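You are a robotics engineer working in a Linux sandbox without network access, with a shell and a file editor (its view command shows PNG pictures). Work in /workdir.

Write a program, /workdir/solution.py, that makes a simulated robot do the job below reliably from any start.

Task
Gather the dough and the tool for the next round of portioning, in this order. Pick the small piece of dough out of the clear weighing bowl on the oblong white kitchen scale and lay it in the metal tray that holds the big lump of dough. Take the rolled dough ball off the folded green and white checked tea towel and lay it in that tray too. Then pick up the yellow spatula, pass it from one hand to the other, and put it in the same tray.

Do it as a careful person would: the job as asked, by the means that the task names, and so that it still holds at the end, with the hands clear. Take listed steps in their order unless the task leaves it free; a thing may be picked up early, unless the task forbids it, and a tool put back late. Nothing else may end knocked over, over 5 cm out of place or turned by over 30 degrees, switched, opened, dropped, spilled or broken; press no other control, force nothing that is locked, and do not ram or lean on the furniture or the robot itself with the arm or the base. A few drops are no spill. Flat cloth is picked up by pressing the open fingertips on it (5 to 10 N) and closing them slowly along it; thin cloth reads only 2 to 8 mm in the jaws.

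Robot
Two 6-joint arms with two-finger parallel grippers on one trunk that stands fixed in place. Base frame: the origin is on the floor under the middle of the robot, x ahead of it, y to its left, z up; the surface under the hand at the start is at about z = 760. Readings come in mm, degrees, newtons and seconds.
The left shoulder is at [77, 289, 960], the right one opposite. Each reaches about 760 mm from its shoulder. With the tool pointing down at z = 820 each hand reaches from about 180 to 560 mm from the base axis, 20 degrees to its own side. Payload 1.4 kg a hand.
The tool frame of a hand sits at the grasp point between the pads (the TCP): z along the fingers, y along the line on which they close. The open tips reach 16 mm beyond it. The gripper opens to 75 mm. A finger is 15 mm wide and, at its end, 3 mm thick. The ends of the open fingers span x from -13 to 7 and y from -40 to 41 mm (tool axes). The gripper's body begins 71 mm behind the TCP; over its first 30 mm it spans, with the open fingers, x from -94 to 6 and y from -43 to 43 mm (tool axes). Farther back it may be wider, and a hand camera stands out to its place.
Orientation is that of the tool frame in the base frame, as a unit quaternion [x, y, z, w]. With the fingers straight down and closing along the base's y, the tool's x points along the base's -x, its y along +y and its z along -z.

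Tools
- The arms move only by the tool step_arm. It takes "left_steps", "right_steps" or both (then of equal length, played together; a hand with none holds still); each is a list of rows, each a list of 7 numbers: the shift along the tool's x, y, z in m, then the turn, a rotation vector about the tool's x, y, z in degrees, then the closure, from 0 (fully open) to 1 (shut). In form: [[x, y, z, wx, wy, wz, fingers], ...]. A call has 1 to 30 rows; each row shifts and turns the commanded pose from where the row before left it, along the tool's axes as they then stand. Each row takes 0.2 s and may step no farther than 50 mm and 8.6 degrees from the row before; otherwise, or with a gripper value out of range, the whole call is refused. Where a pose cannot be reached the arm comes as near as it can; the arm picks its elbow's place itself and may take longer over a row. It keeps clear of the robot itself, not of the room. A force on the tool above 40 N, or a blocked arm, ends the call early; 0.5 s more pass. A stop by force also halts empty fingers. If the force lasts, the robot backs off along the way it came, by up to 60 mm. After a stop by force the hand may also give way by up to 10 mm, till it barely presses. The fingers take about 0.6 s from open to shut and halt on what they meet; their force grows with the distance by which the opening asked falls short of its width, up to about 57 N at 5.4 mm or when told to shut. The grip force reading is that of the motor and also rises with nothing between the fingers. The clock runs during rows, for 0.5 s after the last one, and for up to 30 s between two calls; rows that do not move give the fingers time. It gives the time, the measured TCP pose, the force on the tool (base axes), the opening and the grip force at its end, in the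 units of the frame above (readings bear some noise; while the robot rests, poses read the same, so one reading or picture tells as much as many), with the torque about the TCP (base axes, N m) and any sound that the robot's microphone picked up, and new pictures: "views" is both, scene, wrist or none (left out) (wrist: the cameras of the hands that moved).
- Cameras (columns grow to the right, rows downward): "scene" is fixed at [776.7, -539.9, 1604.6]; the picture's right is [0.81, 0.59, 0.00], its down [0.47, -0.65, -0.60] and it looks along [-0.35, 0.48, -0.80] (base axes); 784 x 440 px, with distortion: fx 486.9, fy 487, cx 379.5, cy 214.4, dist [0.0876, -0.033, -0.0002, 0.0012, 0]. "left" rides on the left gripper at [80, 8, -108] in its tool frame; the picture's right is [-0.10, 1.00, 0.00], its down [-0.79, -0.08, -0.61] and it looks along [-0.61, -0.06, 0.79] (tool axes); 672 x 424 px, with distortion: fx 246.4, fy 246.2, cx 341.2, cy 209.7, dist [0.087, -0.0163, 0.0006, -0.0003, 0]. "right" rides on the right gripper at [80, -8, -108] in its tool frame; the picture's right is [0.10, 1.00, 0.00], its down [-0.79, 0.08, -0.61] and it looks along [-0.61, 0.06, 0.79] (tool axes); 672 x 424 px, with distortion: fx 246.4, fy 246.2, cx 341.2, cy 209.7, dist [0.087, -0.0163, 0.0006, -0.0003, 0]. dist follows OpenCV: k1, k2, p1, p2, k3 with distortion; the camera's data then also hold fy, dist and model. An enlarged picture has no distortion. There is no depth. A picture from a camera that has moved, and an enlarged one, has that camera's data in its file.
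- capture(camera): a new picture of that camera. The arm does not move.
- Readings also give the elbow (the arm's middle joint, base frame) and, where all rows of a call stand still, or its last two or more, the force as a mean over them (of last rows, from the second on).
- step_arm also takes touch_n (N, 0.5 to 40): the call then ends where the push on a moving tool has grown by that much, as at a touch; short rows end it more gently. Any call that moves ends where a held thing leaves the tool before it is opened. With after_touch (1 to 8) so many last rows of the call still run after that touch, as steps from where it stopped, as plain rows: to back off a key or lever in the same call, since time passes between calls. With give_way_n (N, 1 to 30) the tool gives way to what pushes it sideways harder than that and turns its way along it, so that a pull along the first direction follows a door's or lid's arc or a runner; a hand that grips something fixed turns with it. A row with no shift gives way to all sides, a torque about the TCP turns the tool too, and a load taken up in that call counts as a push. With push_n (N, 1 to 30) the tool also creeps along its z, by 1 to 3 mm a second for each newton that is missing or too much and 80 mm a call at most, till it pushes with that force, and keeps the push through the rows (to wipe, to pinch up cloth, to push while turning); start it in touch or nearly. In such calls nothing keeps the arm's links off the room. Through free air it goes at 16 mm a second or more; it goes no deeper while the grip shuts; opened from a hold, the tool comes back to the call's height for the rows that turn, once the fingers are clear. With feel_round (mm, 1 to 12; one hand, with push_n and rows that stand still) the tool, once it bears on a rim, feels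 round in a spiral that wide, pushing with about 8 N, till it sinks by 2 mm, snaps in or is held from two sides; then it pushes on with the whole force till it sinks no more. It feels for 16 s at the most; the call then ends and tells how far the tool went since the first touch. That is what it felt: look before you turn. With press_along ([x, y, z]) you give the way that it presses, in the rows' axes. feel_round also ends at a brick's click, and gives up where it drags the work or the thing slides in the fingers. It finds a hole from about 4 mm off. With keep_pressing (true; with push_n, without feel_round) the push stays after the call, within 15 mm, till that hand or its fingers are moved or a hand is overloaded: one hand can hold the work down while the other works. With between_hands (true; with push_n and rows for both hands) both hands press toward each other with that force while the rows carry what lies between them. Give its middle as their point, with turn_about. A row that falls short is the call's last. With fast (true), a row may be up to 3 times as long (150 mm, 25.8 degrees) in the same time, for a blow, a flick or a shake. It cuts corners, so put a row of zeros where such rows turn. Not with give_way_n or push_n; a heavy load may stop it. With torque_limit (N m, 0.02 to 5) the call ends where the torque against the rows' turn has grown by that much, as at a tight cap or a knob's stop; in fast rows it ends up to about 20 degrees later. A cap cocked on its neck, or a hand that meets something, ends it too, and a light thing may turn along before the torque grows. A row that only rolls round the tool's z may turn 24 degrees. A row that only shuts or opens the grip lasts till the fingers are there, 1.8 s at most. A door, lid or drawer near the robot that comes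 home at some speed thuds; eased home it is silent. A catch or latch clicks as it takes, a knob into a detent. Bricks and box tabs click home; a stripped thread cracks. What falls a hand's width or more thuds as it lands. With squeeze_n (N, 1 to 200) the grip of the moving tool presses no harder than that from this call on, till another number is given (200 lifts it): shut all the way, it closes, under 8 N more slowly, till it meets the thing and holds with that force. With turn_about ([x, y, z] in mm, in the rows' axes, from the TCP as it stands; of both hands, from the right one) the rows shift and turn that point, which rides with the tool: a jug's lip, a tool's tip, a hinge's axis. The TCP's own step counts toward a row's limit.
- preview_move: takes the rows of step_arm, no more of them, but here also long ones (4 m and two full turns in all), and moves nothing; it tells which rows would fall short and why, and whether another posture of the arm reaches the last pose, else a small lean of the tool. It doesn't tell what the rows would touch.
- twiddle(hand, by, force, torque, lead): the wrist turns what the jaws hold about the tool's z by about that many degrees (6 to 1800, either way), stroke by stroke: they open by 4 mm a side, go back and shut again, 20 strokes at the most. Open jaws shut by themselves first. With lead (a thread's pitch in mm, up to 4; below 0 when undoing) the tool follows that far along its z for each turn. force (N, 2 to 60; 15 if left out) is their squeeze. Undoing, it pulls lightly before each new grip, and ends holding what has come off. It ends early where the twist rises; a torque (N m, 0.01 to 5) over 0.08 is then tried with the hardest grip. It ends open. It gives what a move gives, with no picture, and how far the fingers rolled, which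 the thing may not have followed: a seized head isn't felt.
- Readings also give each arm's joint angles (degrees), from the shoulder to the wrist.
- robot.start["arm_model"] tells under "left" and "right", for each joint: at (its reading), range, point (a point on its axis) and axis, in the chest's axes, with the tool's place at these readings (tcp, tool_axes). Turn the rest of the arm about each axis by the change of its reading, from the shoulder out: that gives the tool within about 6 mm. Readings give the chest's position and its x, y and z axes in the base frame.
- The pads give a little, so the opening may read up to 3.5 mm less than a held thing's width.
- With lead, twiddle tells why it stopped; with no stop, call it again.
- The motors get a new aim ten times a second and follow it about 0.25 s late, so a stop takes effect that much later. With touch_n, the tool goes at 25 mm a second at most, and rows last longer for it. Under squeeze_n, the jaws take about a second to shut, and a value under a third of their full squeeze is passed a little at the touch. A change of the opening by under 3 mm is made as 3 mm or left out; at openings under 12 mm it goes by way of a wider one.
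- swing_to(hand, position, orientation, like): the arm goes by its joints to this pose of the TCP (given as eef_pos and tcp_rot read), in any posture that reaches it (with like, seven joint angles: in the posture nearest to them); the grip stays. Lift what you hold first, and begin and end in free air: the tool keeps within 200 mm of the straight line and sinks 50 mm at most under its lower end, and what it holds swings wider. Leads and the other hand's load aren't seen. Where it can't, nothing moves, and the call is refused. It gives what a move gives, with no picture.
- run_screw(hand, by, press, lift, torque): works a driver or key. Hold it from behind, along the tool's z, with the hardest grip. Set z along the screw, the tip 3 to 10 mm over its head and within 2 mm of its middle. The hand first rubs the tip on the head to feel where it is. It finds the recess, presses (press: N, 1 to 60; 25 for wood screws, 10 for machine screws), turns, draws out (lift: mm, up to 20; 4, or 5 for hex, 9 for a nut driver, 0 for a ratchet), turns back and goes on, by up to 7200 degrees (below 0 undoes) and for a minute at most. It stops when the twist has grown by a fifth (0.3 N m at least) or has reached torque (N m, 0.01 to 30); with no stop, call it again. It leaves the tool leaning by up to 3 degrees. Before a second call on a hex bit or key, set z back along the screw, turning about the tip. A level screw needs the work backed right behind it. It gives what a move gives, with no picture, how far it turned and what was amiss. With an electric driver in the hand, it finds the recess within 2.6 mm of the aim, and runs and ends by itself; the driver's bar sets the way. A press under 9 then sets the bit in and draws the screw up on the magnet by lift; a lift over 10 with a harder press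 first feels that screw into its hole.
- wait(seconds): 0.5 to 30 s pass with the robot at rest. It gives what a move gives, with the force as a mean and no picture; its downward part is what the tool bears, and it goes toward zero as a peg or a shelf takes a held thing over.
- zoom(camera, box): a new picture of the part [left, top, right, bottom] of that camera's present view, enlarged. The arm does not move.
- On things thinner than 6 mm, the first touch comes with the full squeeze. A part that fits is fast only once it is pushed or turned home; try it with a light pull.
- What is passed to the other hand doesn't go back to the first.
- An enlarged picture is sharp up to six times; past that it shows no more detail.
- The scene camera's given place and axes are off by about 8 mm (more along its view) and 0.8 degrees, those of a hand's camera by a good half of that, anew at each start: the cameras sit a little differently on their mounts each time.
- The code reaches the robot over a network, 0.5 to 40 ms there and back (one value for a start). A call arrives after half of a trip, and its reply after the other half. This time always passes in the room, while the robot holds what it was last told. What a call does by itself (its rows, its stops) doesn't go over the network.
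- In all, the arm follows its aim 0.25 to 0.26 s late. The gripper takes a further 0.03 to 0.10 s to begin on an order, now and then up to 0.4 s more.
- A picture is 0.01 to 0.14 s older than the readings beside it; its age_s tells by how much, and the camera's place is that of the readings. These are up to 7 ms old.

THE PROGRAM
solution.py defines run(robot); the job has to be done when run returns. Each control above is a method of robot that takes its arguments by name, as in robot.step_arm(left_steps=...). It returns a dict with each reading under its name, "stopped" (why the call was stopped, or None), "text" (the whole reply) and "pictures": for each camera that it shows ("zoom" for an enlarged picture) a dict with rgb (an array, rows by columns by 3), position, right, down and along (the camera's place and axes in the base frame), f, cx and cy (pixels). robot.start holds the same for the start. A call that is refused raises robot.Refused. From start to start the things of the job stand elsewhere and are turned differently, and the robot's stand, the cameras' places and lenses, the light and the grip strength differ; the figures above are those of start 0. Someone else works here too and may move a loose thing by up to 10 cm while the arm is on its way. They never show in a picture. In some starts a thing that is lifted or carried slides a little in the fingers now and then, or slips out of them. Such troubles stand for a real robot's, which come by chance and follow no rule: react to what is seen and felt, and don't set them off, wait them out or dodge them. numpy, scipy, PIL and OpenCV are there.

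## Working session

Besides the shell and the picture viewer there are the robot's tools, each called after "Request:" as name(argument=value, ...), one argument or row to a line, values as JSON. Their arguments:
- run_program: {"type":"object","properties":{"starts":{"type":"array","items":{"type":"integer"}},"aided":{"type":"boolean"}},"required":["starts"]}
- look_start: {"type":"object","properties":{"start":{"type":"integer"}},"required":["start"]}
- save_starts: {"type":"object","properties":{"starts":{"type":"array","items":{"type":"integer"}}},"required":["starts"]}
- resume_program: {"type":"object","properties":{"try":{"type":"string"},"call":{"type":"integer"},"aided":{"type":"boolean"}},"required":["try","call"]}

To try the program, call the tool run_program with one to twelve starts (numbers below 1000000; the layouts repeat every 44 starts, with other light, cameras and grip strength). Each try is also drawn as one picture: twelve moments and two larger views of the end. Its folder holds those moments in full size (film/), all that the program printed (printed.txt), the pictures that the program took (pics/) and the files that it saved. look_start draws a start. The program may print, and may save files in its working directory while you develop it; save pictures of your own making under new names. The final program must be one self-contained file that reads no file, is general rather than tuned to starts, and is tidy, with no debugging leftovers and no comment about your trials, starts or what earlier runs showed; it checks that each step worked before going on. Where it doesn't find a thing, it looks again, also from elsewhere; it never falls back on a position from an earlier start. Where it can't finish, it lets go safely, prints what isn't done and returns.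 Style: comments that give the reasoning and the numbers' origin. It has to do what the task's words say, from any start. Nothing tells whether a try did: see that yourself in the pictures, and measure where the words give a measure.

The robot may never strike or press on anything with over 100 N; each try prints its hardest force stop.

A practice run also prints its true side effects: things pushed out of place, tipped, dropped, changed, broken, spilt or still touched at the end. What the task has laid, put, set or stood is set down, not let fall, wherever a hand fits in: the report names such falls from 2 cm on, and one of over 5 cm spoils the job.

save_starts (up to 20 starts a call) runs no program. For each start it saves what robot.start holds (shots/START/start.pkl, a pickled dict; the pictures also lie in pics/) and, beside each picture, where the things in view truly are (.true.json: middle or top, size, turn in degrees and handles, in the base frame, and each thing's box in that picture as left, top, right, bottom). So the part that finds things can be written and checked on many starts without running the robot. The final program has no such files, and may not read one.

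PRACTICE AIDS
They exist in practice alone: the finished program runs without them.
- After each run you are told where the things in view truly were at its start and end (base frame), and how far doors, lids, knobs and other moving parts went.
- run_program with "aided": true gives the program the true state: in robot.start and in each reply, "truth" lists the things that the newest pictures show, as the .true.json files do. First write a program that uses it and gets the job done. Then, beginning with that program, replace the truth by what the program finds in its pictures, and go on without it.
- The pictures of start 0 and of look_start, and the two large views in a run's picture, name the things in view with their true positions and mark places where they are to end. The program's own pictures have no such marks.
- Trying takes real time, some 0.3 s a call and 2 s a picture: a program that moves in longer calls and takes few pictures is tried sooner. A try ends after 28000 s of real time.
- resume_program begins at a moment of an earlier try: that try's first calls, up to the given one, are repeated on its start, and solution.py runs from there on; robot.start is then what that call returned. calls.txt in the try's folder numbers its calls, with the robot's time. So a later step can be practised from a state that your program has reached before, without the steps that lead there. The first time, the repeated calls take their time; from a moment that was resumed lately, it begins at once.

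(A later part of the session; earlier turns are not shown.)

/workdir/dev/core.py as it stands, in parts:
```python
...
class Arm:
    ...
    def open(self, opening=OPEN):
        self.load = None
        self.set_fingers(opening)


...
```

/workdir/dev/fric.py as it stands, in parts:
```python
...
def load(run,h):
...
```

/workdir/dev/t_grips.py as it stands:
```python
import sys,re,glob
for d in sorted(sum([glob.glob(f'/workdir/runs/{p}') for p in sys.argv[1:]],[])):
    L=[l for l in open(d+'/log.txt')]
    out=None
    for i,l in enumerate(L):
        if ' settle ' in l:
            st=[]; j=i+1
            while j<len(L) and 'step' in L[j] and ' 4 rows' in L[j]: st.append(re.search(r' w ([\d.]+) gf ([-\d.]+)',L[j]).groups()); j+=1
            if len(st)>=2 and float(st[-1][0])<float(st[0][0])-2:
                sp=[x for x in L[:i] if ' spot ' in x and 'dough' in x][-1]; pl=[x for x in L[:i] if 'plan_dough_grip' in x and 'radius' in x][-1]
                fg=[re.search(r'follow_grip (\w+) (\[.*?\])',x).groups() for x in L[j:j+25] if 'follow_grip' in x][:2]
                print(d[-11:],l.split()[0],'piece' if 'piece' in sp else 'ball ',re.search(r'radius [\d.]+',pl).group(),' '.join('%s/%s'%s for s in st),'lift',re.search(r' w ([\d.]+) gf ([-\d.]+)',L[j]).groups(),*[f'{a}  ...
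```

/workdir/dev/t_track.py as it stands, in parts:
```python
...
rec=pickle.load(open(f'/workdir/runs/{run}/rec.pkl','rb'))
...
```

```bash
cd /workdir; cat src/c_calib.py; python dev/t_grips.py '021*'
```

```text
# ---------------------------------------------------------------- calibration
# A hand lies some degrees and up to 20 mm from where it is read, and the cameras sit askew.
# A Kalman filter estimates these errors together with the places of landmarks (bits of dough,
# the towel's checks, the spatula's ends): every picture that shows some of them improves both.

GATE = 14.0                            # 99.9 % of the chi-square distribution in two dimensions

# Standard deviations. A camera's turn (3) and shift (3) on its mount come first in both.
SCENE_ERRORS = np.array([0.55] * 3 + [4.5, 4.5, 9.0])
ARM_ERRORS = np.array([0.35] * 3 + [3.0, 3.0, 7.0]
                      + [1.0, 1.0, 1.0, 3.5, 3.5, 3.5]      # joint offsets
                      + [0.0, 0.05, 0.2, 0.2, 0.0, 0.0]     # give, degrees per N m
                      + [0.5, 0.5, 0.0, 10.0, 6.0, 6.0])    # turn and shift of the arm's base
MOUNT, OFFSETS, GIVE, BASE = slice(0, 6), slice(6, 12), slice(12, 18), slice(18, 24)
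USUAL_GIVE = np.array([0.0, 0.04, 0.6, 0.25, 0.0, 0.0])
PLAY = np.array([0.13] * 3 + [0.5] * 3)        # how far the gears let a hand stray at one reading
# What the model leaves out, as a drift for each 100 degrees that the joints travel.
DRIFT = np.r_[np.zeros(6), [0.05] * 3, [0.2] * 3, np.zeros(9), [0.7] * 3]


def small_pose(errors):
    return errors[3:], Rotation.from_rotvec(errors[:3], degrees=True).as_matrix()


def bearings(rays):
    """Two numbers for a ray that stay close to angles in radians all over a wide picture."""
    return 2 * rays[..., :2] / (1 + rays[..., 2:])


def bearings_of(points, camera):
    return bearings(unit((points - camera[0]) @ camera[1]))


def pair_up(expected, cov, seen, allowed):
    """The likeliest pairing of expected bearings (n, 2; covariance cov) with seen ones (m, 2).

    The balls lie in a grid, so the nearest is often the wrong one. Each plausible first pair is
    therefore tried; it narrows down the others, which are then added, the best first.
    """
    n = len(expected)

    def gains(mean, cov, free):
        blocks = cov.reshape(n, 2, n, 2)[range(n), :, range(n)]
        off = seen[None] - mean[:, None]
        chi2 = np.einsum("nmi,nij,nmj->nm", off, np.linalg.inv(blocks + 1e-12 * np.eye(2)), off)
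        # The log odds against a stray blob, of which there may be 30 to the steradian.
        odds = -0.5 * (chi2 + np.linalg.slogdet(blocks)[1][:, None]) - np.log(2 * np.pi * 30)
        return np.where(free & (chi2 < GATE), odds, -np.inf)

    first = gains(expected, cov, allowed)
    pairings, tried = [], set()
    for pair in map(tuple, np.argwhere(first > -np.inf)):
        if pair in tried:
            continue
        mean, left, free, odds, score, pairs = expected, cov, allowed.copy(), first, 0.0, []
        while not pairs or odds[pair] > 0:
            mark, blob = pair
            rows = slice(2 * mark, 2 * mark + 2)
            gain = left[:, rows] @ np.linalg.inv(left[rows, rows])
            mean = mean + (gain @ (seen[blob] - mean[mark])).reshape(n, 2)
            left = left - gain @ left[rows]
            free[mark], free[:, blob] = False, False
            score += odds[pair]
            pairs.append(pair)
            odds = gains(mean, left, free)
            pair = np.unravel_index(odds.argmax(), odds.shape)
        tried.update(pairs)
        pairings.append((score, pairs))
    best, pairs = max(pairings, default=(0.0, []))
    rival = max((score for score, others in pairings
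                 if len(set(others) & set(pairs)) < len(others) / 2), default=0.0)
    return pairs if best > max(rival, 0.0) + 3 else []


def slopes(function, x):
    """The derivatives of a function's result by each entry of x, along a new last axis."""
    value = function(x)
    return np.stack([function(x + step) - value for step in 1e-3 * np.eye(len(x))], -1) / 1e-3


class Calibration:
    PARTS = {"scene": slice(0, 6), "left": slice(6, 30), "right": slice(30, 54)}
    MARKS = 54                         # where the landmarks' places begin in the state

    def __init__(self, start):
        self.state = np.zeros(self.MARKS)
        self.cov = np.diag(np.r_[SCENE_ERRORS, ARM_ERRORS, ARM_ERRORS] ** 2)
        self.last_joints = {hand: joints_read(start, hand) for hand in SIDE}
        self.mount = {name: camera_pose(picture) for name, picture in start["pictures"].items()}
        for hand, q in self.last_joints.items():
            self.mount[hand] = chained(undone(forward_kinematics(hand, q)), self.mount[hand])
        self.kinds, self.sizes, self.blurs = [], [], []      # one entry for each landmark

    @property
    def marks(self):
        return self.state[self.MARKS:].reshape(-1, 3)

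    def errors(self, name):
        return self.state[self.PARTS[name]]

    def doubt(self, hand):
        """How uncertain the wrist's offsets still are, in degrees."""
        return np.sqrt(self.cov.diagonal()[self.PARTS[hand]][OFFSETS][3:].max())

    @staticmethod
    def base_error(hand, errors):
        shift, rot = small_pose(errors[BASE])
        return shift + arm_base(hand) - rot @ arm_base(hand), rot

    @staticmethod
    def joint_error(q, errors):
        return errors[OFFSETS] + (USUAL_GIVE + errors[GIVE]) * gravity_torques(q)

    def true_pose(self, hand, q, errors=None):
        """Where the hand really is when its joints read q."""
        errors = self.errors(hand) if errors is None else errors
        return chained(self.base_error(hand, errors),
                       forward_kinematics(hand, q + self.joint_error(q, errors)))

    def joints_for(self, hand, pose):
        """What the joints read when the hand is really at a pose (or at each of a stack)."""
        errors = self.errors(hand)
        true = inverse_kinematics(hand, chained(undone(self.base_error(hand, errors)), pose))
        return true - self.joint_error(true - self.joint_error(true, errors), errors)

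    def mounted(self, name, errors=None):
        """A camera's pose on its hand, or the scene camera's in the room."""
        errors = self.errors(name) if errors is None else errors
        return chained(self.mount[name], small_pose(errors[MOUNT]))

    def camera(self, view, errors=None):
        if view.camera == "scene":
            return self.mounted("scene", errors)
        return chained(self.true_pose(view.camera, view.joints, errors),
                       self.mounted(view.camera, errors))

    def add_mark(self, spot, level, level_error):
        """Make a landmark of a spot whose level is known; sight() then has to pin it down."""
        self.state = np.r_[self.state, spot.at(level)]
        self.cov = np.pad(self.cov, (0, 3))
        self.cov[-3:, -3:] = np.diag([50.0, 50.0, level_error]) ** 2
        self.kinds.append(spot.kind)
        self.sizes.append(spot.size(level))
        # The middle of a ball shows alike from all sides, that of other things within 1 mm.
        self.blurs.append(0.4 if spot.kind == "dough" and spot.slimness < 1.15 else 1.0)
        return len(self.kinds) - 1

    def forget(self, mark):
        self.kinds[mark] = None

    def plausible(self, jacobian, noise, surprise):
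        cov = jacobian @ self.cov @ jacobian.T + noise
        return surprise @ np.linalg.solve(cov, surprise) < GATE * len(surprise) / 2

    def corrected(self, jacobian, noise, surprise):
        """The Kalman step: the new state and covariance."""
        cov = jacobian @ self.cov @ jacobian.T + noise
        gain = np.linalg.solve(cov, jacobian @ self.cov).T
        return self.state + gain @ surprise, self.cov - gain @ cov @ gain.T

    def expect(self, view, state):
        """The landmarks' bearings, linearised at a state: values, Jacobian and noise."""
        part, marks = self.PARTS[view.camera], state[self.MARKS:].reshape(-1, 3)
        camera, n = self.camera(view, state[part]), len(marks)
        by_errors = slopes(lambda e: bearings_of(marks, self.camera(view, e)).ravel(), state[part])
        by_places = slopes(lambda shift: bearings_of(marks + shift, camera), np.zeros(3))
        jacobian = np.zeros((2 * n, len(state)))
        jacobian[:, part], jacobian[:, self.MARKS:] = by_errors, block_diag(*by_places)
        play = by_errors[:, MOUNT] * PLAY * (view.camera != "scene")
        blur = np.hypot(self.blurs / np.linalg.norm(marks - camera[0], axis=1), 0.4 / view.f)
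        expected = bearings_of(marks, camera) + (jacobian @ (self.state - state)).reshape(n, 2)
        return expected, jacobian, play @ play.T + np.diag(np.repeat(blur, 2) ** 2)

    def sight(self, view, given=None):
        """Take in a view's spots, paired with landmarks as given or else as is likeliest."""
        spots = list(given.values()) if given else [s for s in view.spots if s.whole]
        if not spots or not self.kinds:
            return
        if view.camera != "scene":
            part = np.arange(self.MARKS)[self.PARTS[view.camera]]
            travel = np.linalg.norm(view.joints - self.last_joints[view.camera])
            self.cov[part, part] += DRIFT ** 2 * travel / 100
            self.last_joints[view.camera] = view.joints
        view.pose = self.camera(view)
        away = self.marks - view.pose[0]
        sizes = np.outer(np.linalg.norm(away, axis=1), [s.radius for s in spots])
        allowed = np.array([[s.kind == kind and (kind != "dough" or 0.8 < size / own < 1.25)
                             for s, size in zip(spots, row)]
                            for kind, own, row in zip(self.kinds, self.sizes, sizes)])
        allowed &= (unit(away) @ view.pose[1][:, 2] > 0.3)[:, None]
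        seen, state = bearings(np.array([s.ray for s in spots])), self.state
        unsure = view.camera != "scene" and self.doubt(view.camera) > 2.5
        for _ in range(3 if unsure else 2):    # a hand's first picture may be 8 degrees off
            expected, jacobian, noise = self.expect(view, state)
            pairs = [(mark, i) for i, mark in enumerate(given)] if given else pair_up(
                expected, jacobian @ self.cov @ jacobian.T + noise, seen, allowed)
            # Until a hand's errors are known, balls and checks have to be five to be told
            # apart. The spatula's ends can't be mistaken, so they count three each.
            proof = sum(1 if spots[i].kind in ("dough", "check") else 3 for _, i in pairs)
            if proof < (5 if unsure and not given else 1):
                return
            marks, which = np.array(pairs).T
            rows = (2 * marks[:, None] + [0, 1]).ravel()
            step = jacobian[rows], noise[np.ix_(rows, rows)], (seen[which] - expected[marks]).ravel()
            if given and not self.plausible(*step):
                return
            state, cov = self.corrected(*step)
        self.state, self.cov = state, cov
        view.paired.update({mark: spots[i] for mark, i in pairs})
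        view.pose = self.camera(view)

    def sight_own(self, hand, point, ray):
        """Take in the ray on which a hand's camera sees a point of that same hand."""
        def expected(errors):
            return bearings_of(point, self.mounted(hand, errors))

        jacobian = np.zeros((2, len(self.state)))
        jacobian[:, self.PARTS[hand]] = slopes(expected, self.errors(hand))
        noise = np.eye(2) * 0.003 ** 2         # three quarters of a pixel
        surprise = bearings(ray) - expected(self.errors(hand))
        if self.plausible(jacobian, noise, surprise):
            self.state, self.cov = self.corrected(jacobian, noise, surprise)

/021_start0 [30] piece radius 12.1 26.9/0.1 23.1/0.0 19.9/0.0 lift ('19.9', '0.0') True [ 8.3  0.  12.7] True [ 8.3  0.  12.7]
/021_start0 [56] ball  radius 14.2 31.1/0.1 26.9/0.1 24.1/0.1 lift ('24.1', '0.2') True [-1.8  0.   8.6] True [-2.2  0.   8.1]
021_start13 [28] piece radius 12.2 27.0/0.0 23.2/0.0 19.0/0.5 lift ('19.0', '0.5') True [ 2.7  0.  13.1] True [ 1.7  0.  12.4]
021_start13 [55] ball  radius 13.6 29.6/0.1 26.6/0.1 22.8/0.3 lift ('22.8', '0.5') True [0.2 0.  8.8] True [0.4 0.  8.8]
021_start16 [36] piece radius 12.4 27.0/0.4 24.0/0.1 20.0/0.6 lift ('20.0', '0.5') True [ 0.9  0.  10.2] True [ 1.3  0.  10.3]
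021_start16 [63] ball  radius 14.3 31.2/1.6 27.6/2.5 25.0/0.0 lift ('25.0', '0.1') False [-1.3 -0.  10. ]
021_start16 [84] ball  radius 13.7 29.2/0.7 25.4/1.1 21.6/0.8 lift ('21.6', '0.1') True [-3.3  0.   8.5] True [-3.4  0.   8.3]
021_start18 [31] piece radius 12.2 26.9/0.3 23.0/0.1 19.2/0.5 lift ('19.2', '0.1') True [ 1.2  0.  12.4] True [ 0.2  0.  11.6]
021_start18 [59] ball  radius 13.7 29.8/0.0 26.6/0.1 23.0/1.3 lift ('22.7', '0.4') True [-0.7  0.   8.4] True [-0.9  0.   8.2]
021_start25 [65] piece radius 12.3 27.5/0.0 23.5/0.1 20.5/0.2 lift ('20.5', '0.0') True [ 3.8 -0.  13.1] True [ 4.1 -0.  13.3]
021_start25 [94] ball  radius 14.0 30.8/1.0 26.8/0.3 24.4/0.5 lift ('24.2', '0.0') False [-1.3  0.  11.4]
021_start25 [117] ball  radius 13.9 30.8/0.3 26.8/0.2 22.1/1.1 lift ('21.8', '0.1') True [-1.2 -0.  13. ] True [-3.5  0.  11.4]
021_start31 [30] piece radius 12.2 27.0/0.1 22.9/0.0 20.0/0.1 lift ('20.0', '0.1') True [ 7.   0.  14.4] True [ 7.1  0.  14.5]
021_start31 [59] ball  radius 13.6 30.2/1.2 26.3/0.3 23.4/0.0 lift ('23.4', '0.1') False [-1.4 -0.  10.1]
021_start31 [79] ball  radius 12.7 26.8/0.5 23.9/0.3 20.5/0.0 lift ('20.5', '0.0') False [ 0.4  0.  10.5]
021_start31 [99] ball  radius 11.5 23.7/0.8 20.0/1.2 16.6/0.2 lift ('16.6', '0.1') True [ 4.5  0.  13.7] True [ 4.4  0.  13.6]
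021_start34 [29] piece radius 12.0 26.9/0.0 23.1/0.6 18.2/0.6 lift ('18.2', '0.3') True [ 0.1  0.  10.5] True [ 0.7  0.  10.9]
/021_start6 [31] piece radius 12.2 27.1/0.0 23.1/0.2 19.8/0.0 lift ('19.8', '0.2') False [3.2 0.  9.6]
/021_start6 [57] piece radius 8.8 19.5/0.0 15.5/0.9 10.6/1.7 lift ('10.6', '0.0') True [ 6.2 -0.  13.4] True [ 6.2 -0.  13.4]
/021_start6 [83] ball  radius 13.8 29.7/0.0 26.7/0.0 22.4/0.2 lift ('22.4', '0.4') True [-2.3  0.   8.4] True [-2.5  0.   8.3]
```

```bash
cd /workdir; ls runs; ls runs/010* runs/011* | head -30; for d in runs/00[2-9]* runs/010* runs/011*; do echo $d; head -c 700 $d/printed.txt; done 2>/dev/null | head -150
```

```text
003_start1
004_start6
005_start1
006_start19
006_start24
006_start31
007_start0
008_start0
009_start0
010_start0
010_start3
011_start0
011_start3
012_start0
013_start13
013_start16
013_start2
013_start4
013_start5
013_start7
014_start0
015_start0
016_start0
017_start4
017_start5
017_start7
018_start16
019_start17
019_start4
019_start5
019_start7
020_start17
020_start4
020_start5
020_start7
021_start0
021_start13
021_start16
021_start18
021_start25
021_start31
021_start34
021_start6
runs/010_start0:
calls.txt
film
film.png
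pics
printed.txt
solution.py

runs/010_start3:
calls.txt
film
film.png
pics
printed.txt
solution.py

runs/011_start0:
calls.txt
film
film.png
pics
printed.txt
rec.pkl
solution.py

runs/011_start3:
calls.txt
film
film.png
pics
runs/003_start1
/workdir/runs/003_start1 ['Refused', 'start']
<class 'list'>
[53, 111, 282, 264] {'position': array([ 770.3,  428.5, 1524.2]), 'right': array([-0.8044,  0.5941,  0.    ]), 'down': array([ 0.4265,  0.5774, -0.6962]), 'along': array([-0.4136, -0.56  , -0.7178]), 'f': 1723.4, 'cx': 998.3, 'cy': 299.4, 'age_s': 0.024, 'rgb': (443, 784, 3)} dict_keys(['stopped', 'text', '2.91 times; it has an f, cx and cy of its own', 'truth', 'pictures']) 2.91 times; it has an f, cx and cy of its own
[412, 199, 553, 293] {'position': array([ 770.3,  428.5, 1524.2]), 'right': array([-0.8044,  0.5941,  0.    ]), 'down': array([ 0.4265,  0.5774, -0.6962]), 'along': array([-0.4136, -0.56  , -0.7178]), 'f': 2801.6, 'runs/004_start6
right [ 380. -200.  950.] err [-2.3 -1.5  2.5] [ 0.1  0.1 -0.1] F [-7.2, -1.7, -2.2] q [17.0, 23.4, 0.0, 82.5, 74.2, 89.9, 2.1] None 1.4
   later [0.2 0.1 0. ] [-3.4, -0.7, -2.5]
right [ 420. -200.  900.] err [-2.1 -0.3  4.4] [-0.   0.2 -0.1] F [-7.2, -1.8, -1.2] q [15.5, 33.7, 0.0, 78.1, 68.4, 90.0, 0.6] None 3.3
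   later [0. 0. 0.] [-4.3, -0.7, -0.5]
right [ 380. -200.  900.] err [ 1.4 -0.9  0.1] [-0.1  0.5  0.1] F [7.1, 1.5, 0.7] q [16.9, 26.2, 0.0, 90.6, 63.7, 89.9, 1.8] None 5.0
   later [-0.2  0.  -0.1] [4.3, 0.6, 0.0]
right [ 380. -150.  900.] err [-2.2 -0.9  3.7] [ 0.4 -0.4  0.1] F [-4.8, -3.4, -1.2] q [24.0, 28.2, 0.0, 86.6, 64.6, 89.8, 8.8] None 6.7
   later [ 0.  -0.1  0.1] [-4.6,runs/005_start1
right [ 300. -330. 1000.] err [-0.5 -0.4 -2.5] [-0.3  0.8 -0. ] F [-0.6, 0.3, -2.9] w 75.0 q [-5.9, 3.3, 0.0, 97.3, 79.8, 90.5, -5.7] None {} 1.4
left [445.3 128.1 950.4] err [-0.2  2.2 -3.6] [0.  0.8 0.2] F [4.3, -1.7, 0.0] w 75.0 q [40.1, 14.0, 0.0, 111.0, 18.4, 126.9, -30.9] None {} 5.7
left [445.3 128.1 950.4] err [-0.2  2.2 -3.7] [0.1 0.9 0.1] F [3.3, -2.7, 0.1] w 75.0 q [40.1, 14.0, 0.0, 111.0, 18.5, 126.9, -30.9] None {} 6.4
left [445.3 128.1 950.4] err [-0.2  2.2 -3.7] [0.1 0.9 0.1] F [3.0, -1.7, -0.7] w 75.0 q [40.1, 14.0, 0.0, 111.0, 18.5, 126.9, -30.9] None {} 7.2
left [445.3 128.1 950.4] err [-0.4  1.9 -3.5] [0.  0.8 0.2] F [1.8, -1.4, -0.9] w 41.0 q [40.1, 14.0, 0.0, 111.0, 18.5runs/006_start19
left [ 330.  330. 1000.] err [ 0.6  1.6 -1. ] [ 0.6 -0.  -0. ] F [0.5, -1.0, -0.6] w 75.1 q [-5.4, 9.7, 0.0, 89.7, 80.6, 90.6, -5.4] None {} 4.1
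right [ 380. -200.  960.] err [-4.   1.5  0.9] [-0.   0.2 -0.1] F [1.4, -0.3, 0.0] w 75.1 q [17.8, 23.5, 0.0, 80.6, 76.3, 90.0, 0.5] None {} 5.4
right [ 380. -100.  960.] err [ 0.2 -0.9  0.6] [ 0.1 -0.2 -0.3] F [-7.8, -5.5, -4.2] w 75.1 q [31.8, 34.4, 0.0, 64.2, 81.3, 90.0, 0.1] None {} 7.6
right [ 440. -100.  900.] err [-0.7  2.5  5.3] [ 0.2 -0.2  0.1] F [0.7, 0.6, 0.2] w 75.1 q [28.0, 49.5, 0.0, 51.0, 79.2, 90.0, 0.2] None {} 9.6
right [400. -20. 900.] err [-0.3 -0.4  3.8] [ 0.2 -0.2 -0.1] F [-6.1, -6.3, -2.9] w 75.1 q [39.5, 53.6, 0.0, 43.8, 82.4runs/006_start24
left [ 330.  330. 1000.] err [-0.7  0.7  1.2] [ 0.5 -0.1  0.3] F [-1.5, -0.4, 0.0] w 74.9 q [-5.4, 9.3, 0.0, 89.7, 80.8, 90.5, -5.1] None {} 3.1
right [ 380. -200.  960.] err [ 0.3 -0.6  0.4] [ 0.  -0.2 -0.3] F [-6.7, -2.1, -3.0] w 74.9 q [17.2, 23.7, 0.0, 80.2, 75.8, 90.0, 0.3] None {} 4.2
right [ 380. -100.  960.] err [0.5 1.3 1.9] [ 0.4 -0.6 -0.4] F [-6.2, -4.1, -1.9] w 74.9 q [32.0, 34.2, 0.0, 64.0, 81.1, 89.9, 0.4] None {} 6.3
right [ 440. -100.  900.] err [-2.5 -0.1 -0.3] [0.2 0.1 0.1] F [-6.5, -3.0, -1.9] w 74.9 q [27.8, 48.8, 0.0, 53.5, 77.6, 89.8, 0.0] None {} 8.1
right [400. -20. 900.] err [10.4  8.2  0.9] [ 2.5 -2.5 -0.4] F [-11.8, -8.8, -4.3] w 74.9 q [39.3, 53.4, 0.0, 44.4, 78.7runs/006_start31
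left [ 330.  330. 1000.] err [-2.6  1.3 -1.5] [ 0.5  0.5 -0.2] F [-2.8, -2.2, -3.8] w 74.9 q [-5.4, 9.5, 0.0, 90.2, 80.8, 90.5, -5.6] None {} 3.1
right [ 380. -200.  960.] err [-0.6 -1.2  1.6] [ 0.2 -0.4 -0.7] F [-4.8, -1.7, -3.3] w 74.9 q [17.1, 23.2, 0.0, 80.6, 75.7, 90.0, 0.4] None {} 4.3
right [ 380. -100.  960.] err [-1.   0.6  1.9] [ 0.5 -0.3 -0.7] F [-8.4, -4.8, -3.6] w 74.9 q [32.0, 33.9, 0.0, 64.6, 80.9, 89.8, 0.6] None {} 6.6
right [ 440. -100.  900.] err [0.1 2.4 3.6] [ 0.5 -0.7  0.3] F [-9.4, -5.4, -2.8] w 74.9 q [28.0, 48.9, 0.0, 52.4, 77.9, 89.9, 0.0] None {} 8.4
right [400. -20. 900.] err [1.2 1.2 3.8] [ 0.8 -0.5 -0.3] F [-5.0, -4.7, -1.9] w 74.9 q [39.4, 53.4, 0.0, 44.2, 81.6runs/007_start0
the piece of dough: the right hand is held up 17 mm short
the piece of dough: the right fingers closed to 7 mm
the piece of dough: it isn't where it was
the piece of dough: it isn't where it was
the piece of dough: it isn't where it was
the piece of dough: it isn't where it was
Stopped: the piece of dough didn't get into the tray in six attempts. Not in the tray: the piece of dough, the dough ball, the spatula.
runs/008_start0
runs/009_start0
runs/010_start0
Traceback (most recent call last):
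  File "solution.py", line 1804, in run
    park(h)
    ~~~~^^^
  File "solution.py", line 1790, in park
    p=arm_base(h)+[163,163*SIDE[h],60]; go(h,inverse_kinematics(h,(p,pointing(h,p))),45)
                                        ~~^^^^^^^^^^^^^^^^^^^^^^^^^^^^^^^^^^^^^^^^^^^^^^
  File "solution.py", line 1787, in go
    r=robot.step_arm(**k); REC.append(('step_arm',k,r)); cmd[h]=P[-1],R[-1]
Traceback (most recent call last):
  File "solution.py", line 1804, in run
    park(h)
    ~~~~^^^
  File "solution.py", line 1790, in park
    p=arm_base(h)+[163,163*SIDE[h],60]; go(h,inverse_kinematics(h,(p,pointing(h,p))),45)
                                        ~~^^^^^^^^^^^^^^^^^^^^^^^^^^^^^^^^^^^^^^^^^^^^^^
  File "solution.py", line 1787, in go
    r=robot.step_arm(**k); REC.append(('step_arm',k,r)); cmd[h]=P[-1],R[-1]
runs/011_start3
```

```bash
cd /workdir; ls dev; for r in 007_start0 008_start0 009_start0 012_start0; do echo == $r; grep -n "squeeze" runs/$r/calls.txt | cut -c1-200 | head -8; done; grep -n "squeeze" runs/008_start0/solution.py | head; grep -n " w " runs/008_start0/log.txt | head -60 | cut -c1-170
```

```text
__pycache__
an1.py
an2.py
an3.py
an4.py
an5.py
an6.py
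at.sh
ba.py
ba_19_left.txt
ba_19_right.txt
ba_24_left.txt
ba_24_right.txt
ba_31_left.txt
ba_31_right.txt
build.py
camerr.py
capt.py
cmd2.py
cmd3.py
cmdtrack.py
col.py
core.py
crop.py
ed.py
exp1.py
exp2.py
exp3.py
exp4.py
fitmodel.py
fitmodel2.py
fric.py
fric2.py
k0.py
kin.py
m1.png
m2.png
mont.py
montage.py
mv.py
pic.py
replay.py
s.sh
search.py
show.py
t1.py
t_blob.py
t_cal.py
t_direct.py
t_far.py
t_far2.py
t_geo.py
t_grips.py
t_hist.py
t_marks.py
t_near.py
t_pinch.py
t_plan.py
t_rim.py
t_rimreach.py
t_slide.py
t_spat.py
t_spplan.py
t_stroke.py
t_take.py
t_tip.py
t_tip2.py
t_track.py
t_veil.py
tab.py
truecam.py
warm.py
wrap.py
== 007_start0
== 008_start0
== 009_start0
== 012_start0
```

```bash
cd /workdir; head -c 1500 runs/007_start0/calls.txt; grep -n "squeeze\|SQUEEZE" runs/00[789]_start0/solution.py runs/01[2-6]_start0/solution.py | cut -c1-220; ls runs/007_start0 runs/008_start0; for r in 007 008; do grep -n "step" runs/${r}_start0/log.txt | sed -n 20,50p | cut -c1-150; done
```

```text
1 4.2 s step_arm
2 7.3 s step_arm
3 7.3 s capture
4 12.1 s step_arm
5 12.1 s capture
6 14.7 s step_arm
7 14.7 s capture
8 19.2 s step_arm
9 19.2 s capture
10 26.7 s step_arm
11 29.4 s step_arm
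12 29.4 s capture
13 32.5 s step_arm
14 32.5 s capture
15 36.1 s step_arm
16 36.1 s capture
17 50.9 s step_arm
18 50.9 s capture
19 55.2 s step_arm
20 56.5 s step_arm
21 56.5 s capture
22 58.9 s step_arm
23 60.0 s step_arm
24 61.2 s step_arm
25 62.7 s step_arm
26 63.8 s step_arm
27 68.0 s step_arm
28 69.3 s step_arm
29 73.4 s step_arm
30 73.4 s capture
31 77.6 s step_arm
32 79.1 s step_arm
33 79.1 s capture
34 81.6 s step_arm
35 82.7 s step_arm
36 82.7 s capture
37 83.9 s step_arm
38 85.0 s step_arm
39 86.5 s step_arm
40 87.7 s step_arm
41 88.8 s step_arm
42 92.6 s step_arm
43 93.7 s step_arm
44 95.0 s step_arm
45 96.5 s step_arm
46 97.7 s step_arm
47 101.8 s step_arm
48 103.1 s step_arm
49 107.2 s step_arm
50 107.2 s capture
51 108.4 s step_arm
52 109.9 s step_arm
53 113.7 s step_arm
54 114.8 s step_arm
55 114.8 s capture
56 122.8 s step_arm
57 122.8 s capture
58 124.0 s step_arm
59 125.6 s step_arm
60 128.3 s step_arm
61 129.4 s step_arm
62 129.4 s capture
63 136.6 s step_arm
64 136.6 s capture
65 137.8 s step_arm
66 139.4 s step_arm
67 142.1 s step_arm
68 143.2 s step_arm
69 143.2 s capture
70 150.6 s step_arm
71 150.6 s capture
72 151.9 s step_arm
73 153.4 s step_arm
74 156.1 s step_arm
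75 157.2 s step_arm
runs/007_start0/solution.py:911:    def close(self, squeeze):
runs/007_start0/solution.py:914:        for _ in range(5):             # a gentle squeeze closes slowly
runs/007_start0/solution.py:916:            self.play(np.zeros((2, 6)), squeeze_n=squeeze)
runs/007_start0/solution.py:1497:    def take_hold(self, arm, squeeze, widths):
runs/007_start0/solution.py:1498:        width = arm.close(squeeze)
runs/007_start0/solution.py:1527:    SQUEEZE = 3.5                      # half of what dents it, and 30 times its weight
runs/007_start0/solution.py:1604:        self.take_hold(arm, self.SQUEEZE, (14, 42))
runs/007_start0/solution.py:1628:    SQUEEZE = 35.0                     # it is hard, and must not swing when held off its middle
runs/007_start0/solution.py:1705:        self.take_hold(arm, self.SQUEEZE, self.WIDTHS)
runs/007_start0/solution.py:1735:        self.take_hold(taker, self.SQUEEZE, self.WIDTHS)
runs/012_start0/solution.py:1551:        # Dough yields under 1 N, the least squeeze there is, so it is gripped by width instead.
runs/012_start0/solution.py:1661:    SQUEEZE = 35.0                     # it is hard, and must not swing when held off its middle
runs/012_start0/solution.py:1725:        return self.WIDTHS[0] < arm.set_fingers(0, squeeze_n=self.SQUEEZE) < self.WIDTHS[1]
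runs/014_start0/solution.py:1568:        # Dough yields under 1 N, the least squeeze there is, so it is gripped by width instead.
runs/014_start0/solution.py:1681:    SQUEEZE = 35.0                     # it is hard, and must not swing when held off its middle
runs/014_start0/solution.py:1745:        return self.WIDTHS[0] < arm.set_fingers(0, squeeze_n=self.SQUEEZE) < self.WIDTHS[1]
runs/015_start0/solution.py:1589:        # Dough yields under 1 N, the least squeeze there is, so it is gripped by width instead.
runs/015_start0/solution.py:1702:    SQUEEZE = 35.0                     # it is hard, and must not swing when held off its middle
runs/015_start0/solution.py:1766:        return self.WIDTHS[0] < arm.set_fingers(0, squeeze_n=self.SQUEEZE) < self.WIDTHS[1]
runs/016_start0/solution.py:1589:        # Dough yields under 1 N, the least squeeze there is, so it is gripped by width instead.
runs/016_start0/solution.py:1702:    SQUEEZE = 35.0                     # it is hard, and must not swing when held off its middle
runs/016_start0/solution.py:1766:        return self.WIDTHS[0] < arm.set_fingers(0, squeeze_n=self.SQUEEZE) < self.WIDTHS[1]
runs/007_start0:
calls.txt
film
film.png
log.txt
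pics
printed.txt
rec.pkl
solution.py

runs/008_start0:
calls.txt
film
film.png
log.txt
pics
printed.txt
solution.py
71:[29]    step r 16 rows -> [ 613.6 -353.   923. ] F [-8.3  0.5 -1.5] w 74.9 gf 0.1 
80:[31]    step r 10 rows -> [ 645.5 -338.9  883.7] F [ 0.8 -0.4 -0.4] w 74.9 gf 0.0 
82:[32]    step r 3 rows -> [ 645.4 -338.7  883.7] F [-0.7  0.5 -0.2] w 43.0 gf 0.0 
86:[34]    step r 9 rows -> [ 642.7 -337.7  851.3] F [-1.  -0.6  1.6] w 43.0 gf 0.0 
87:[35]    step r 3 rows -> [ 644.  -337.2  846. ] F [-0.4  0.1  1.2] w 43.0 gf 0.0 
92:[37]    step r 3 rows -> [ 639.6 -337.3  834.3] F [ 4.6 -0.5  0.9] w 43.0 gf 0.0 
93:[38]    step r 3 rows -> [ 640.7 -337.2  840.8] F [-4.  -0.3 -1.7] w 43.0 gf 0.2 
95:[39]    step r 5 rows -> [ 644.9 -337.5  825.8] F [1.3 0.1 1.8] w 43.0 gf 0.1 
96:[40]    step r 3 rows -> [ 642.6 -337.   820.5] F [ 2.5 -0.2  1.7] w 43.0 gf 0.0 
97:[41]    step r 3 rows -> [ 642.8 -336.6  820.4] F [-1.7  0.3  1.2] w 43.0 gf 0.0 
99:[42]    step r 3 rows -> [ 642.8 -335.6  819.5] F [-5.3  0.5  0.5] w 7.0 gf 5.1 
100:[43]    step r 3 rows -> [ 642.8 -335.5  819.5] F [-5.8  0.7  1. ] w 7.0 gf 3.8 
102:[44]    step r 3 rows -> [ 646.4 -336.3  820. ] F [ 1.6 -0.1  1.7] w 36.0 gf 0.0 
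103:[45]    step r 5 rows -> [ 628.8 -337.6  823. ] F [ 7.  -0.8 -0.1] w 36.0 gf 0.0 
104:[46]    step r 3 rows -> [ 625.2 -337.6  850.7] F [ 2.3 -0.6 -0.3] w 36.0 gf 0.1 
105:[47]    step r 18 rows -> [ 230.  -459.9 1019.3] F [ 2.1 -1.3  0.9] w 36.0 gf 0.0 
107:[48]    step r 3 rows -> [ 229.7 -459.8 1019.5] F [ 1.2 -1.3  1.6] w 74.9 gf 0.0 
112:[49]    step r 16 rows -> [ 618.1 -352.   925. ] F [-9.6  0.  -1.8] w 74.9 gf 0.0 
117:[51]    step r 3 rows -> [ 618.2 -352.   925.2] F [-3.3  0.1  0.4] w 74.9 gf 0.0 
118:[52]    step r 5 rows -> [ 607.4 -350.1  933.2] F [ 4.2 -1.6  0.4] w 74.9 gf 0.0 
119:[53]    step r 16 rows -> [ 231.7 -455.3 1023.1] F [ 2.8 -1.4  1.8] w 74.9 gf 0.0 
121:[54]    step r 3 rows -> [ 231.7 -455.3 1023.1] F [ 3.1 -1.5  1.9] w 74.9 gf 0.1 
129:[56]    step r 12 rows -> [ 489.  -372.9  925.1] F [-6.6  0.6 -1.8] w 74.9 gf 0.1 
134:[58]    step r 3 rows -> [ 489.1 -372.8  925.2] F [-6.2  1.1 -1.6] w 74.9 gf 0.1 
135:[59]    step r 5 rows -> [ 487.  -372.4  941.7] F [-2.3  0.6 -2.1] w 74.9 gf 0.1 
136:[60]    step r 11 rows -> [ 230.6 -457.6 1020. ] F [ 2.9 -0.8  1.2] w 74.9 gf 0.1 
138:[61]    step r 3 rows -> [ 230.6 -457.6 1020. ] F [ 3.2 -1.1  2. ] w 74.9 gf 0.1 
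146:[63]    step r 12 rows -> [ 490.2 -372.2  925.9] F [-5.3  0.8 -1.6] w 74.9 gf 0.1 
151:[65]    step r 3 rows -> [ 490.2 -372.2  925.9] F [-5.7 -0.3 -1.2] w 74.9 gf 0.1 
152:[66]    step r 5 rows -> [ 487.1 -371.7  945.2] F [-2.3  0.1 -1.4] w 74.9 gf 0.1 
153:[67]    step r 11 rows -> [ 229.8 -456.6 1016.3] F [ 1.8 -1.   0.8] w 74.9 gf 0.1 
```

```bash
cd /workdir; cat dev/t_track.py; cat dev/build.py; cat > dev/t_q.py <<'E'
import pickle,sys,numpy as np
R=pickle.load(open(f'/workdir/runs/{sys.argv[1]}/rec.pkl','rb'))
a,b=int(sys.argv[2]),int(sys.argv[3])
for i in range(a,b):
    n,k,r=R[i]
    if n!='step_arm': print(i,n); continue
    h='left' if 'left_steps' in k else 'right'
    p=np.array(r[h+'_eef_pos'])
    T=[t for t in r.get('truth') or [] if 'dough' in t['name'] and 'centre' in t]
    t=min(T,key=lambda t:np.linalg.norm(np.array(t['centre'])-p)) if T else None
    print(i,r['time'],len(k[h+'_steps']),'cmd %.1f'%(75*(1-k[h+'_steps'][-1][6])),r[h+'_gripper_width'],r[h+'_grasp_force'],p,{q:v for q,v in t.items() if q not in('box',)} if t else None)
E
python dev/t_q.py 021_start31 58 66; python dev/t_q.py 021_start31 78 85; python dev/t_q.py 021_start31 98 105; python dev/t_q.py 021_start13 54 61
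```

```text
import sys,pickle,numpy as np
run,name,a,b=sys.argv[1],sys.argv[2],int(sys.argv[3]),int(sys.argv[4])
rec=pickle.load(open(f'/workdir/runs/{run}/rec.pkl','rb'))
for n in range(a,min(b+1,len(rec))):
    nm,k,r=rec[n]
    h='left' if 'left_steps' in k else 'right'
    print(n,nm,r.get('time'),r.get(h+'_eef_pos'),[(t['centre'],t.get('yaw')) for t in r.get('truth') or [] if t['name']==name], r.get('heard',''))
import glob,sys
txt=''.join(open(f).read() for f in sorted(glob.glob('/workdir/src/*.py')))
open('/workdir/dev/core.py','w').write(txt)
if len(sys.argv)>1:
    open('/workdir/solution.py','w').write(txt+(open('/workdir/dev/wrap.py').read() if sys.argv[1]=='dev' else ''))
58 capture
59 148.4 10 cmd 41.3 40.8 0.0 [ 379.  -225.3  791.8] {'name': 'dough ball', 'centre': [380.0, -230.0, 786.0], 'corners': [[394.0, -229.0, 788.0], [383.0, -217.0, 787.0], [366.0, -231.0, 789.0], [381.0, -242.0, 783.0]], 'top_z': 800.0}
60 149.9 4 cmd 29.8 30.2 1.2 [ 379.  -224.9  791.8] {'name': 'dough ball', 'centre': [380.0, -230.0, 786.0], 'corners': [[394.0, -229.0, 788.0], [383.0, -217.0, 787.0], [366.0, -231.0, 789.0], [381.0, -242.0, 783.0]], 'top_z': 800.0}
61 151.2 4 cmd 26.3 26.3 0.3 [ 379.1 -225.2  791.8] {'name': 'dough ball', 'centre': [380.0, -229.0, 786.0], 'corners': [[394.0, -228.0, 788.0], [383.0, -217.0, 787.0], [366.0, -231.0, 789.0], [381.0, -242.0, 783.0]], 'top_z': 800.0}
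62 153.1 4 cmd 22.8 23.4 0.0 [ 379.3 -225.4  791.8] {'name': 'dough ball', 'centre': [380.0, -229.0, 786.0], 'corners': [[394.0, -228.0, 789.0], [383.0, -217.0, 787.0], [366.0, -231.0, 789.0], [376.0, -241.0, 788.0]], 'top_z': 800.0}
63 156.0 12 cmd 22.8 23.4 0.1 [ 380.5 -226.   834.7] {'name': 'dough ball', 'centre': [379.0, -230.0, 786.0], 'corners': [[393.0, -229.0, 788.0], [383.0, -218.0, 786.0], [365.0, -232.0, 789.0], [376.0, -242.0, 788.0]], 'top_z': 800.0}
64 capture
65 157.6 4 cmd 36.0 35.6 0.1 [ 380.8 -226.   834.9] {'name': 'dough ball', 'centre': [379.0, -230.0, 786.0], 'corners': [[393.0, -229.0, 788.0], [383.0, -218.0, 786.0], [365.0, -232.0, 789.0], [376.0, -242.0, 788.0]], 'top_z': 800.0}
78 capture
79 182.3 10 cmd 39.4 39.5 0.1 [ 380.1 -227.5  791.8] {'name': 'dough ball', 'centre': [379.0, -230.0, 786.0], 'corners': [[393.0, -229.0, 788.0], [383.0, -218.0, 786.0], [365.0, -232.0, 789.0], [376.0, -242.0, 788.0]], 'top_z': 800.0}
80 183.6 4 cmd 26.9 26.8 0.5 [ 379.9 -227.3  791.7] {'name': 'dough ball', 'centre': [379.0, -230.0, 786.0], 'corners': [[393.0, -229.0, 788.0], [383.0, -218.0, 786.0], [365.0, -232.0, 789.0], [376.0, -242.0, 788.0]], 'top_z': 800.0}
81 184.9 4 cmd 23.4 23.9 0.3 [ 379.9 -227.3  791.7] {'name': 'dough ball', 'centre': [379.0, -231.0, 786.0], 'corners': [[393.0, -229.0, 788.0], [383.0, -218.0, 786.0], [365.0, -232.0, 789.0], [376.0, -242.0, 788.0]], 'top_z': 800.0}
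82 186.8 4 cmd 19.9 20.5 0.0 [ 380.  -227.3  791.7] {'name': 'dough ball', 'centre': [379.0, -230.0, 786.0], 'corners': [[393.0, -233.0, 783.0], [390.0, -222.0, 794.0], [368.0, -224.0, 794.0], [367.0, -236.0, 784.0]], 'top_z': 801.0}
83 189.7 12 cmd 19.9 20.5 0.0 [ 381.4 -227.   834.2] {'name': 'dough ball', 'centre': [379.0, -230.0, 786.0], 'corners': [[393.0, -233.0, 783.0], [390.0, -222.0, 794.0], [368.0, -224.0, 794.0], [367.0, -236.0, 784.0]], 'top_z': 801.0}
84 capture
98 capture
99 215.6 10 cmd 37.0 36.4 0.1 [ 380.2 -225.   791.9] {'name': 'dough ball', 'centre': [379.0, -230.0, 786.0], 'corners': [[393.0, -233.0, 783.0], [390.0, -222.0, 794.0], [368.0, -224.0, 794.0], [367.0, -236.0, 784.0]], 'top_z': 801.0}
100 217.2 4 cmd 23.5 23.7 0.8 [ 380.5 -224.7  791.9] {'name': 'dough ball', 'centre': [379.0, -230.0, 786.0], 'corners': [[393.0, -233.0, 783.0], [390.0, -222.0, 794.0], [368.0, -224.0, 794.0], [367.0, -236.0, 784.0]], 'top_z': 801.0}
101 218.5 4 cmd 20.0 20.0 1.2 [ 380.6 -224.7  791.9] {'name': 'dough ball', 'centre': [379.0, -229.0, 786.0], 'corners': [[393.0, -233.0, 783.0], [390.0, -221.0, 794.0], [367.0, -223.0, 793.0], [367.0, -236.0, 784.0]], 'top_z': 800.0}
102 220.0 4 cmd 16.5 16.6 0.2 [ 380.6 -224.8  791.9] {'name': 'dough ball', 'centre': [379.0, -230.0, 786.0], 'corners': [[394.0, -232.0, 783.0], [391.0, -222.0, 795.0], [367.0, -225.0, 794.0], [366.0, -237.0, 784.0]], 'top_z': 802.0}
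103 222.9 12 cmd 16.5 16.6 0.1 [ 382.9 -225.6  837.3] {'name': 'dough ball', 'centre': [380.0, -230.0, 822.0], 'corners': [[396.0, -232.0, 822.0], [394.0, -224.0, 821.0], [366.0, -226.0, 827.0], [367.0, -236.0, 828.0]], 'top_z': 838.0}
104 capture
54 124.9 10 cmd 41.3 41.8 0.1 [ 378.3 -279.2  792.6] {'name': 'dough ball', 'centre': [380.0, -280.0, 786.0], 'corners': [[394.0, -279.0, 788.0], [383.0, -267.0, 787.0], [366.0, -281.0, 789.0], [381.0, -292.0, 783.0]], 'top_z': 800.0}
55 126.2 4 cmd 41.3 41.8 0.1 [ 380.8 -279.4  793. ] {'name': 'dough ball', 'centre': [380.0, -280.0, 786.0], 'corners': [[394.0, -279.0, 788.0], [383.0, -267.0, 787.0], [366.0, -281.0, 789.0], [381.0, -292.0, 783.0]], 'top_z': 800.0}
56 127.8 4 cmd 29.8 29.6 0.1 [ 380.9 -279.7  793.1] {'name': 'dough ball', 'centre': [380.0, -280.0, 786.0], 'corners': [[394.0, -279.0, 788.0], [383.0, -267.0, 787.0], [366.0, -281.0, 789.0], [381.0, -292.0, 783.0]], 'top_z': 800.0}
57 129.1 4 cmd 26.3 26.6 0.1 [ 381.  -279.6  793.1] {'name': 'dough ball', 'centre': [380.0, -280.0, 786.0], 'corners': [[394.0, -279.0, 789.0], [384.0, -268.0, 787.0], [366.0, -282.0, 789.0], [386.0, -292.0, 787.0]], 'top_z': 800.0}
58 130.4 4 cmd 22.8 22.8 0.3 [ 381.7 -279.6  793.2] {'name': 'dough ball', 'centre': [380.0, -279.0, 786.0], 'corners': [[394.0, -278.0, 789.0], [375.0, -269.0, 787.0], [366.0, -281.0, 789.0], [386.0, -290.0, 787.0]], 'top_z': 800.0}
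59 133.3 12 cmd 22.8 22.8 0.5 [ 382.4 -279.7  836.9] {'name': 'dough ball', 'centre': [381.0, -279.0, 829.0], 'corners': [[395.0, -278.0, 832.0], [376.0, -269.0, 830.0], [367.0, -281.0, 832.0], [387.0, -290.0, 831.0]], 'top_z': 843.0}
60 capture
```

```bash
cd /workdir; echo 0 > dev/variant.txt; cat > solution.py <<'E'
import numpy as np
def run(robot):
    v=int(open('/workdir/dev/variant.txt').read()); open('/workdir/dev/variant.txt','w').write(str(v+1))
    h='right'
    def show(tag,r):
        p=np.array(r[h+'_eef_pos'])
        T=[t for t in r.get('truth') or [] if 'dough' in t['name'] and 'centre' in t]
        t=min(T,key=lambda t:np.linalg.norm(np.array(t['centre'])[:2]-p[:2]))
        c=np.array(t['corners'])
        print(tag,'t',r['time'],'w',r[h+'_gripper_width'],'gf',r[h+'_grasp_force'],'z',p[2],t['centre'],'dy',np.ptp(c[:,1]),r['stopped'] or '')
    def step(tag,w,n=4,dz=0,**k):
        r=robot.step_arm(**{h+'_steps':[[0,0,-dz/1000/n,0,0,0,1-w/75]]*n},**k); show(tag,r); return r
    print('variant',v)
    if v==0:
        for i in range(5): step('sq1 shut',0,1,squeeze_n=1)
        step('lift',0,8,45)
    if v==1:
        for i in range(3): step('sq1 23',23,4,squeeze_n=1)
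        step('lift',23,8,45); step('rest',23,10)
    if v==2:
        for i in range(3): step('sq2 23',23,4,squeeze_n=2)
        step('lift',23,8,45); step('rest',23,10)
    if v==3:
        for i in range(2): step('sq5 23',23,4,squeeze_n=5)
        step('lift',23,8,45); step('rest',23,10)
    if v==4:
        step('31',31); step('23',23); step('lift',23,8,45); step('rest',23,10)
E
```

```text
(no output)
```

Request:
resume_program(
  try="021_start31",
  call=59,
  aided=true,
)

```text
start 31: the program ran to its end; ended at 159 s after 6 calls; force stops 0; side effects: none; picture: runs/022_start31/film.png
truly, at the start (base frame, mm): dough piece middle [643.0, -336.0, 812.0]; work tray top [608.0, -81.0, 763.0], turned -86.0 degrees; dough ball middle [380.0, -230.0, 786.0]; spatula middle [228.0, 46.0, 763.0], turned 61.0 degrees; work tray middle [608.0, -81.0, 774.0], turned -86.0 degrees; folded tea towel middle [355.0, -205.0, 768.0], turned -90.0 degrees; scale zero button middle [532.0, -329.0, 787.0], slid to -0.0 (shut 0.0, open 2.0); dough ball middle [514.0, 147.0, 773.0]; scale power button middle [604.0, -277.0, 787.0], slid to -0.0 (shut 0.0, open 2.0); dough ball middle [562.0, 144.0, 774.0]; dough ball middle [574.0, 97.0, 774.0]; weighing bowl middle [622.0, -379.0, 833.0], turned -144.0 degrees; kitchen scale middle [604.0, -354.0, 780.0], turned -144.0 degrees; dough ball middle [561.0, 195.0, 772.0]; dough piece middle [617.0, -97.0, 773.0]; dough ball middle [561.0, 239.0, 774.0]
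truly, at the end (base frame, mm): dough piece middle [520.0, -184.0, 771.0]; work tray top [608.0, -81.0, 763.0], turned -86.0 degrees; dough ball middle [380.0, -230.0, 786.0]; spatula middle [228.0, 46.0, 763.0], turned 61.0 degrees; work tray middle [608.0, -81.0, 774.0], turned -86.0 degrees; folded tea towel middle [355.0, -205.0, 768.0], turned -90.0 degrees; scale zero button middle [532.0, -329.0, 787.0], slid to -0.0 (shut 0.0, open 2.0); scale power button middle [604.0, -277.0, 787.0], slid to -0.0 (shut 0.0, open 2.0); kitchen scale middle [604.0, -354.0, 780.0], turned -144.0 degrees; dough piece middle [617.0, -97.0, 773.0]; dough piece middle [637.0, -126.0, 771.0]; weighing bowl middle [623.0, -381.0, 833.0], turned -146.0 degrees; dough piece middle [647.0, -100.0, 772.0]; dough piece middle [601.0, -21.0, 770.0]; dough piece middle [675.0, -142.0, 770.0]; dough piece middle [680.0, -116.0, 771.0]
truly, parts that move: scale zero button slides from 0 (shut) to 2 (open) mm: -0 at the start, -0 to -0 on the way, -0 at the end; scale power button slides from 0 (shut) to 2 (open) mm: -0 at the start, -0 to -0 on the way, -0 at the end; round scale tare button slides from 0 (shut) to 2 (open) mm: -0 at the start, -0 to -0 on the way, -0 at the end; round scale power button slides from 0 (shut) to 2 (open) mm: -0 at the start, -0 to -0 on the way, -0 at the end
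variant 0
sq1 shut t 153.9 w 38.2 gf 0.9 z 791.7 [380.0, -230.0, 786.0] dy 25.0 
sq1 shut t 154.6 w 38.2 gf 0.9 z 791.7 [380.0, -230.0, 786.0] dy 25.0 
sq1 shut t 155.3 w 38.2 gf 0.5 z 791.7 [380.0, -230.0, 786.0] dy 25.0 
sq1 shut t 156.1 w 38.2 gf 0.6 z 791.7 [380.0, -230.0, 786.0] dy 25.0 
sq1 shut t 156.8 w 38.2 gf 1.0 z 791.7 [380.0, -230.0, 786.0] dy 25.0 
lift t 158.9 w 15.9 gf 0.0 z 825.8 [380.0, -230.0, 786.0] dy 25.0
```

Request:
resume_program(
  try="021_start31",
  call=59,
  aided=true,
)

```text
start 31: the program ran to its end; ended at 162 s after 5 calls; force stops 0; side effects: none; picture: runs/023_start31/film.png
truly, at the start (base frame, mm): dough piece middle [643.0, -336.0, 812.0]; work tray top [608.0, -81.0, 763.0], turned -86.0 degrees; dough ball middle [380.0, -230.0, 786.0]; spatula middle [228.0, 46.0, 763.0], turned 61.0 degrees; work tray middle [608.0, -81.0, 774.0], turned -86.0 degrees; folded tea towel middle [355.0, -205.0, 768.0], turned -90.0 degrees; scale zero button middle [532.0, -329.0, 787.0], slid to -0.0 (shut 0.0, open 2.0); dough ball middle [514.0, 147.0, 773.0]; scale power button middle [604.0, -277.0, 787.0], slid to -0.0 (shut 0.0, open 2.0); dough ball middle [562.0, 144.0, 774.0]; dough ball middle [574.0, 97.0, 774.0]; weighing bowl middle [622.0, -379.0, 833.0], turned -144.0 degrees; kitchen scale middle [604.0, -354.0, 780.0], turned -144.0 degrees; dough ball middle [561.0, 195.0, 772.0]; dough piece middle [617.0, -97.0, 773.0]; dough ball middle [561.0, 239.0, 774.0]
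truly, at the end (base frame, mm): dough piece middle [520.0, -184.0, 771.0]; work tray top [608.0, -81.0, 763.0], turned -86.0 degrees; dough ball middle [380.0, -230.0, 786.0]; spatula middle [228.0, 46.0, 763.0], turned 61.0 degrees; work tray middle [608.0, -81.0, 774.0], turned -86.0 degrees; folded tea towel middle [355.0, -205.0, 768.0], turned -90.0 degrees; scale zero button middle [532.0, -329.0, 787.0], slid to -0.0 (shut 0.0, open 2.0); scale power button middle [604.0, -277.0, 787.0], slid to -0.0 (shut 0.0, open 2.0); kitchen scale middle [604.0, -354.0, 780.0], turned -144.0 degrees; dough piece middle [617.0, -97.0, 773.0]; dough piece middle [637.0, -126.0, 771.0]; weighing bowl middle [623.0, -381.0, 833.0], turned -146.0 degrees; dough piece middle [647.0, -100.0, 772.0]; dough piece middle [601.0, -21.0, 770.0]; dough piece middle [675.0, -142.0, 770.0]; dough piece middle [680.0, -116.0, 771.0]
truly, parts that move: scale zero button slides from 0 (shut) to 2 (open) mm: -0 at the start, -0 to -0 on the way, -0 at the end; scale power button slides from 0 (shut) to 2 (open) mm: -0 at the start, -0 to -0 on the way, -0 at the end
variant 1
sq1 23 t 154.5 w 38.2 gf 0.9 z 791.7 [380.0, -230.0, 786.0] dy 25.0 
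sq1 23 t 155.8 w 38.2 gf 0.9 z 791.7 [380.0, -230.0, 786.0] dy 25.0 
sq1 23 t 157.1 w 38.2 gf 0.4 z 791.7 [380.0, -230.0, 786.0] dy 25.0 
lift t 159.2 w 21.8 gf 0.1 z 824.4 [380.0, -230.0, 786.0] dy 25.0 
rest t 161.8 w 21.8 gf 0.1 z 824.5 [380.0, -230.0, 786.0] dy 25.0
```

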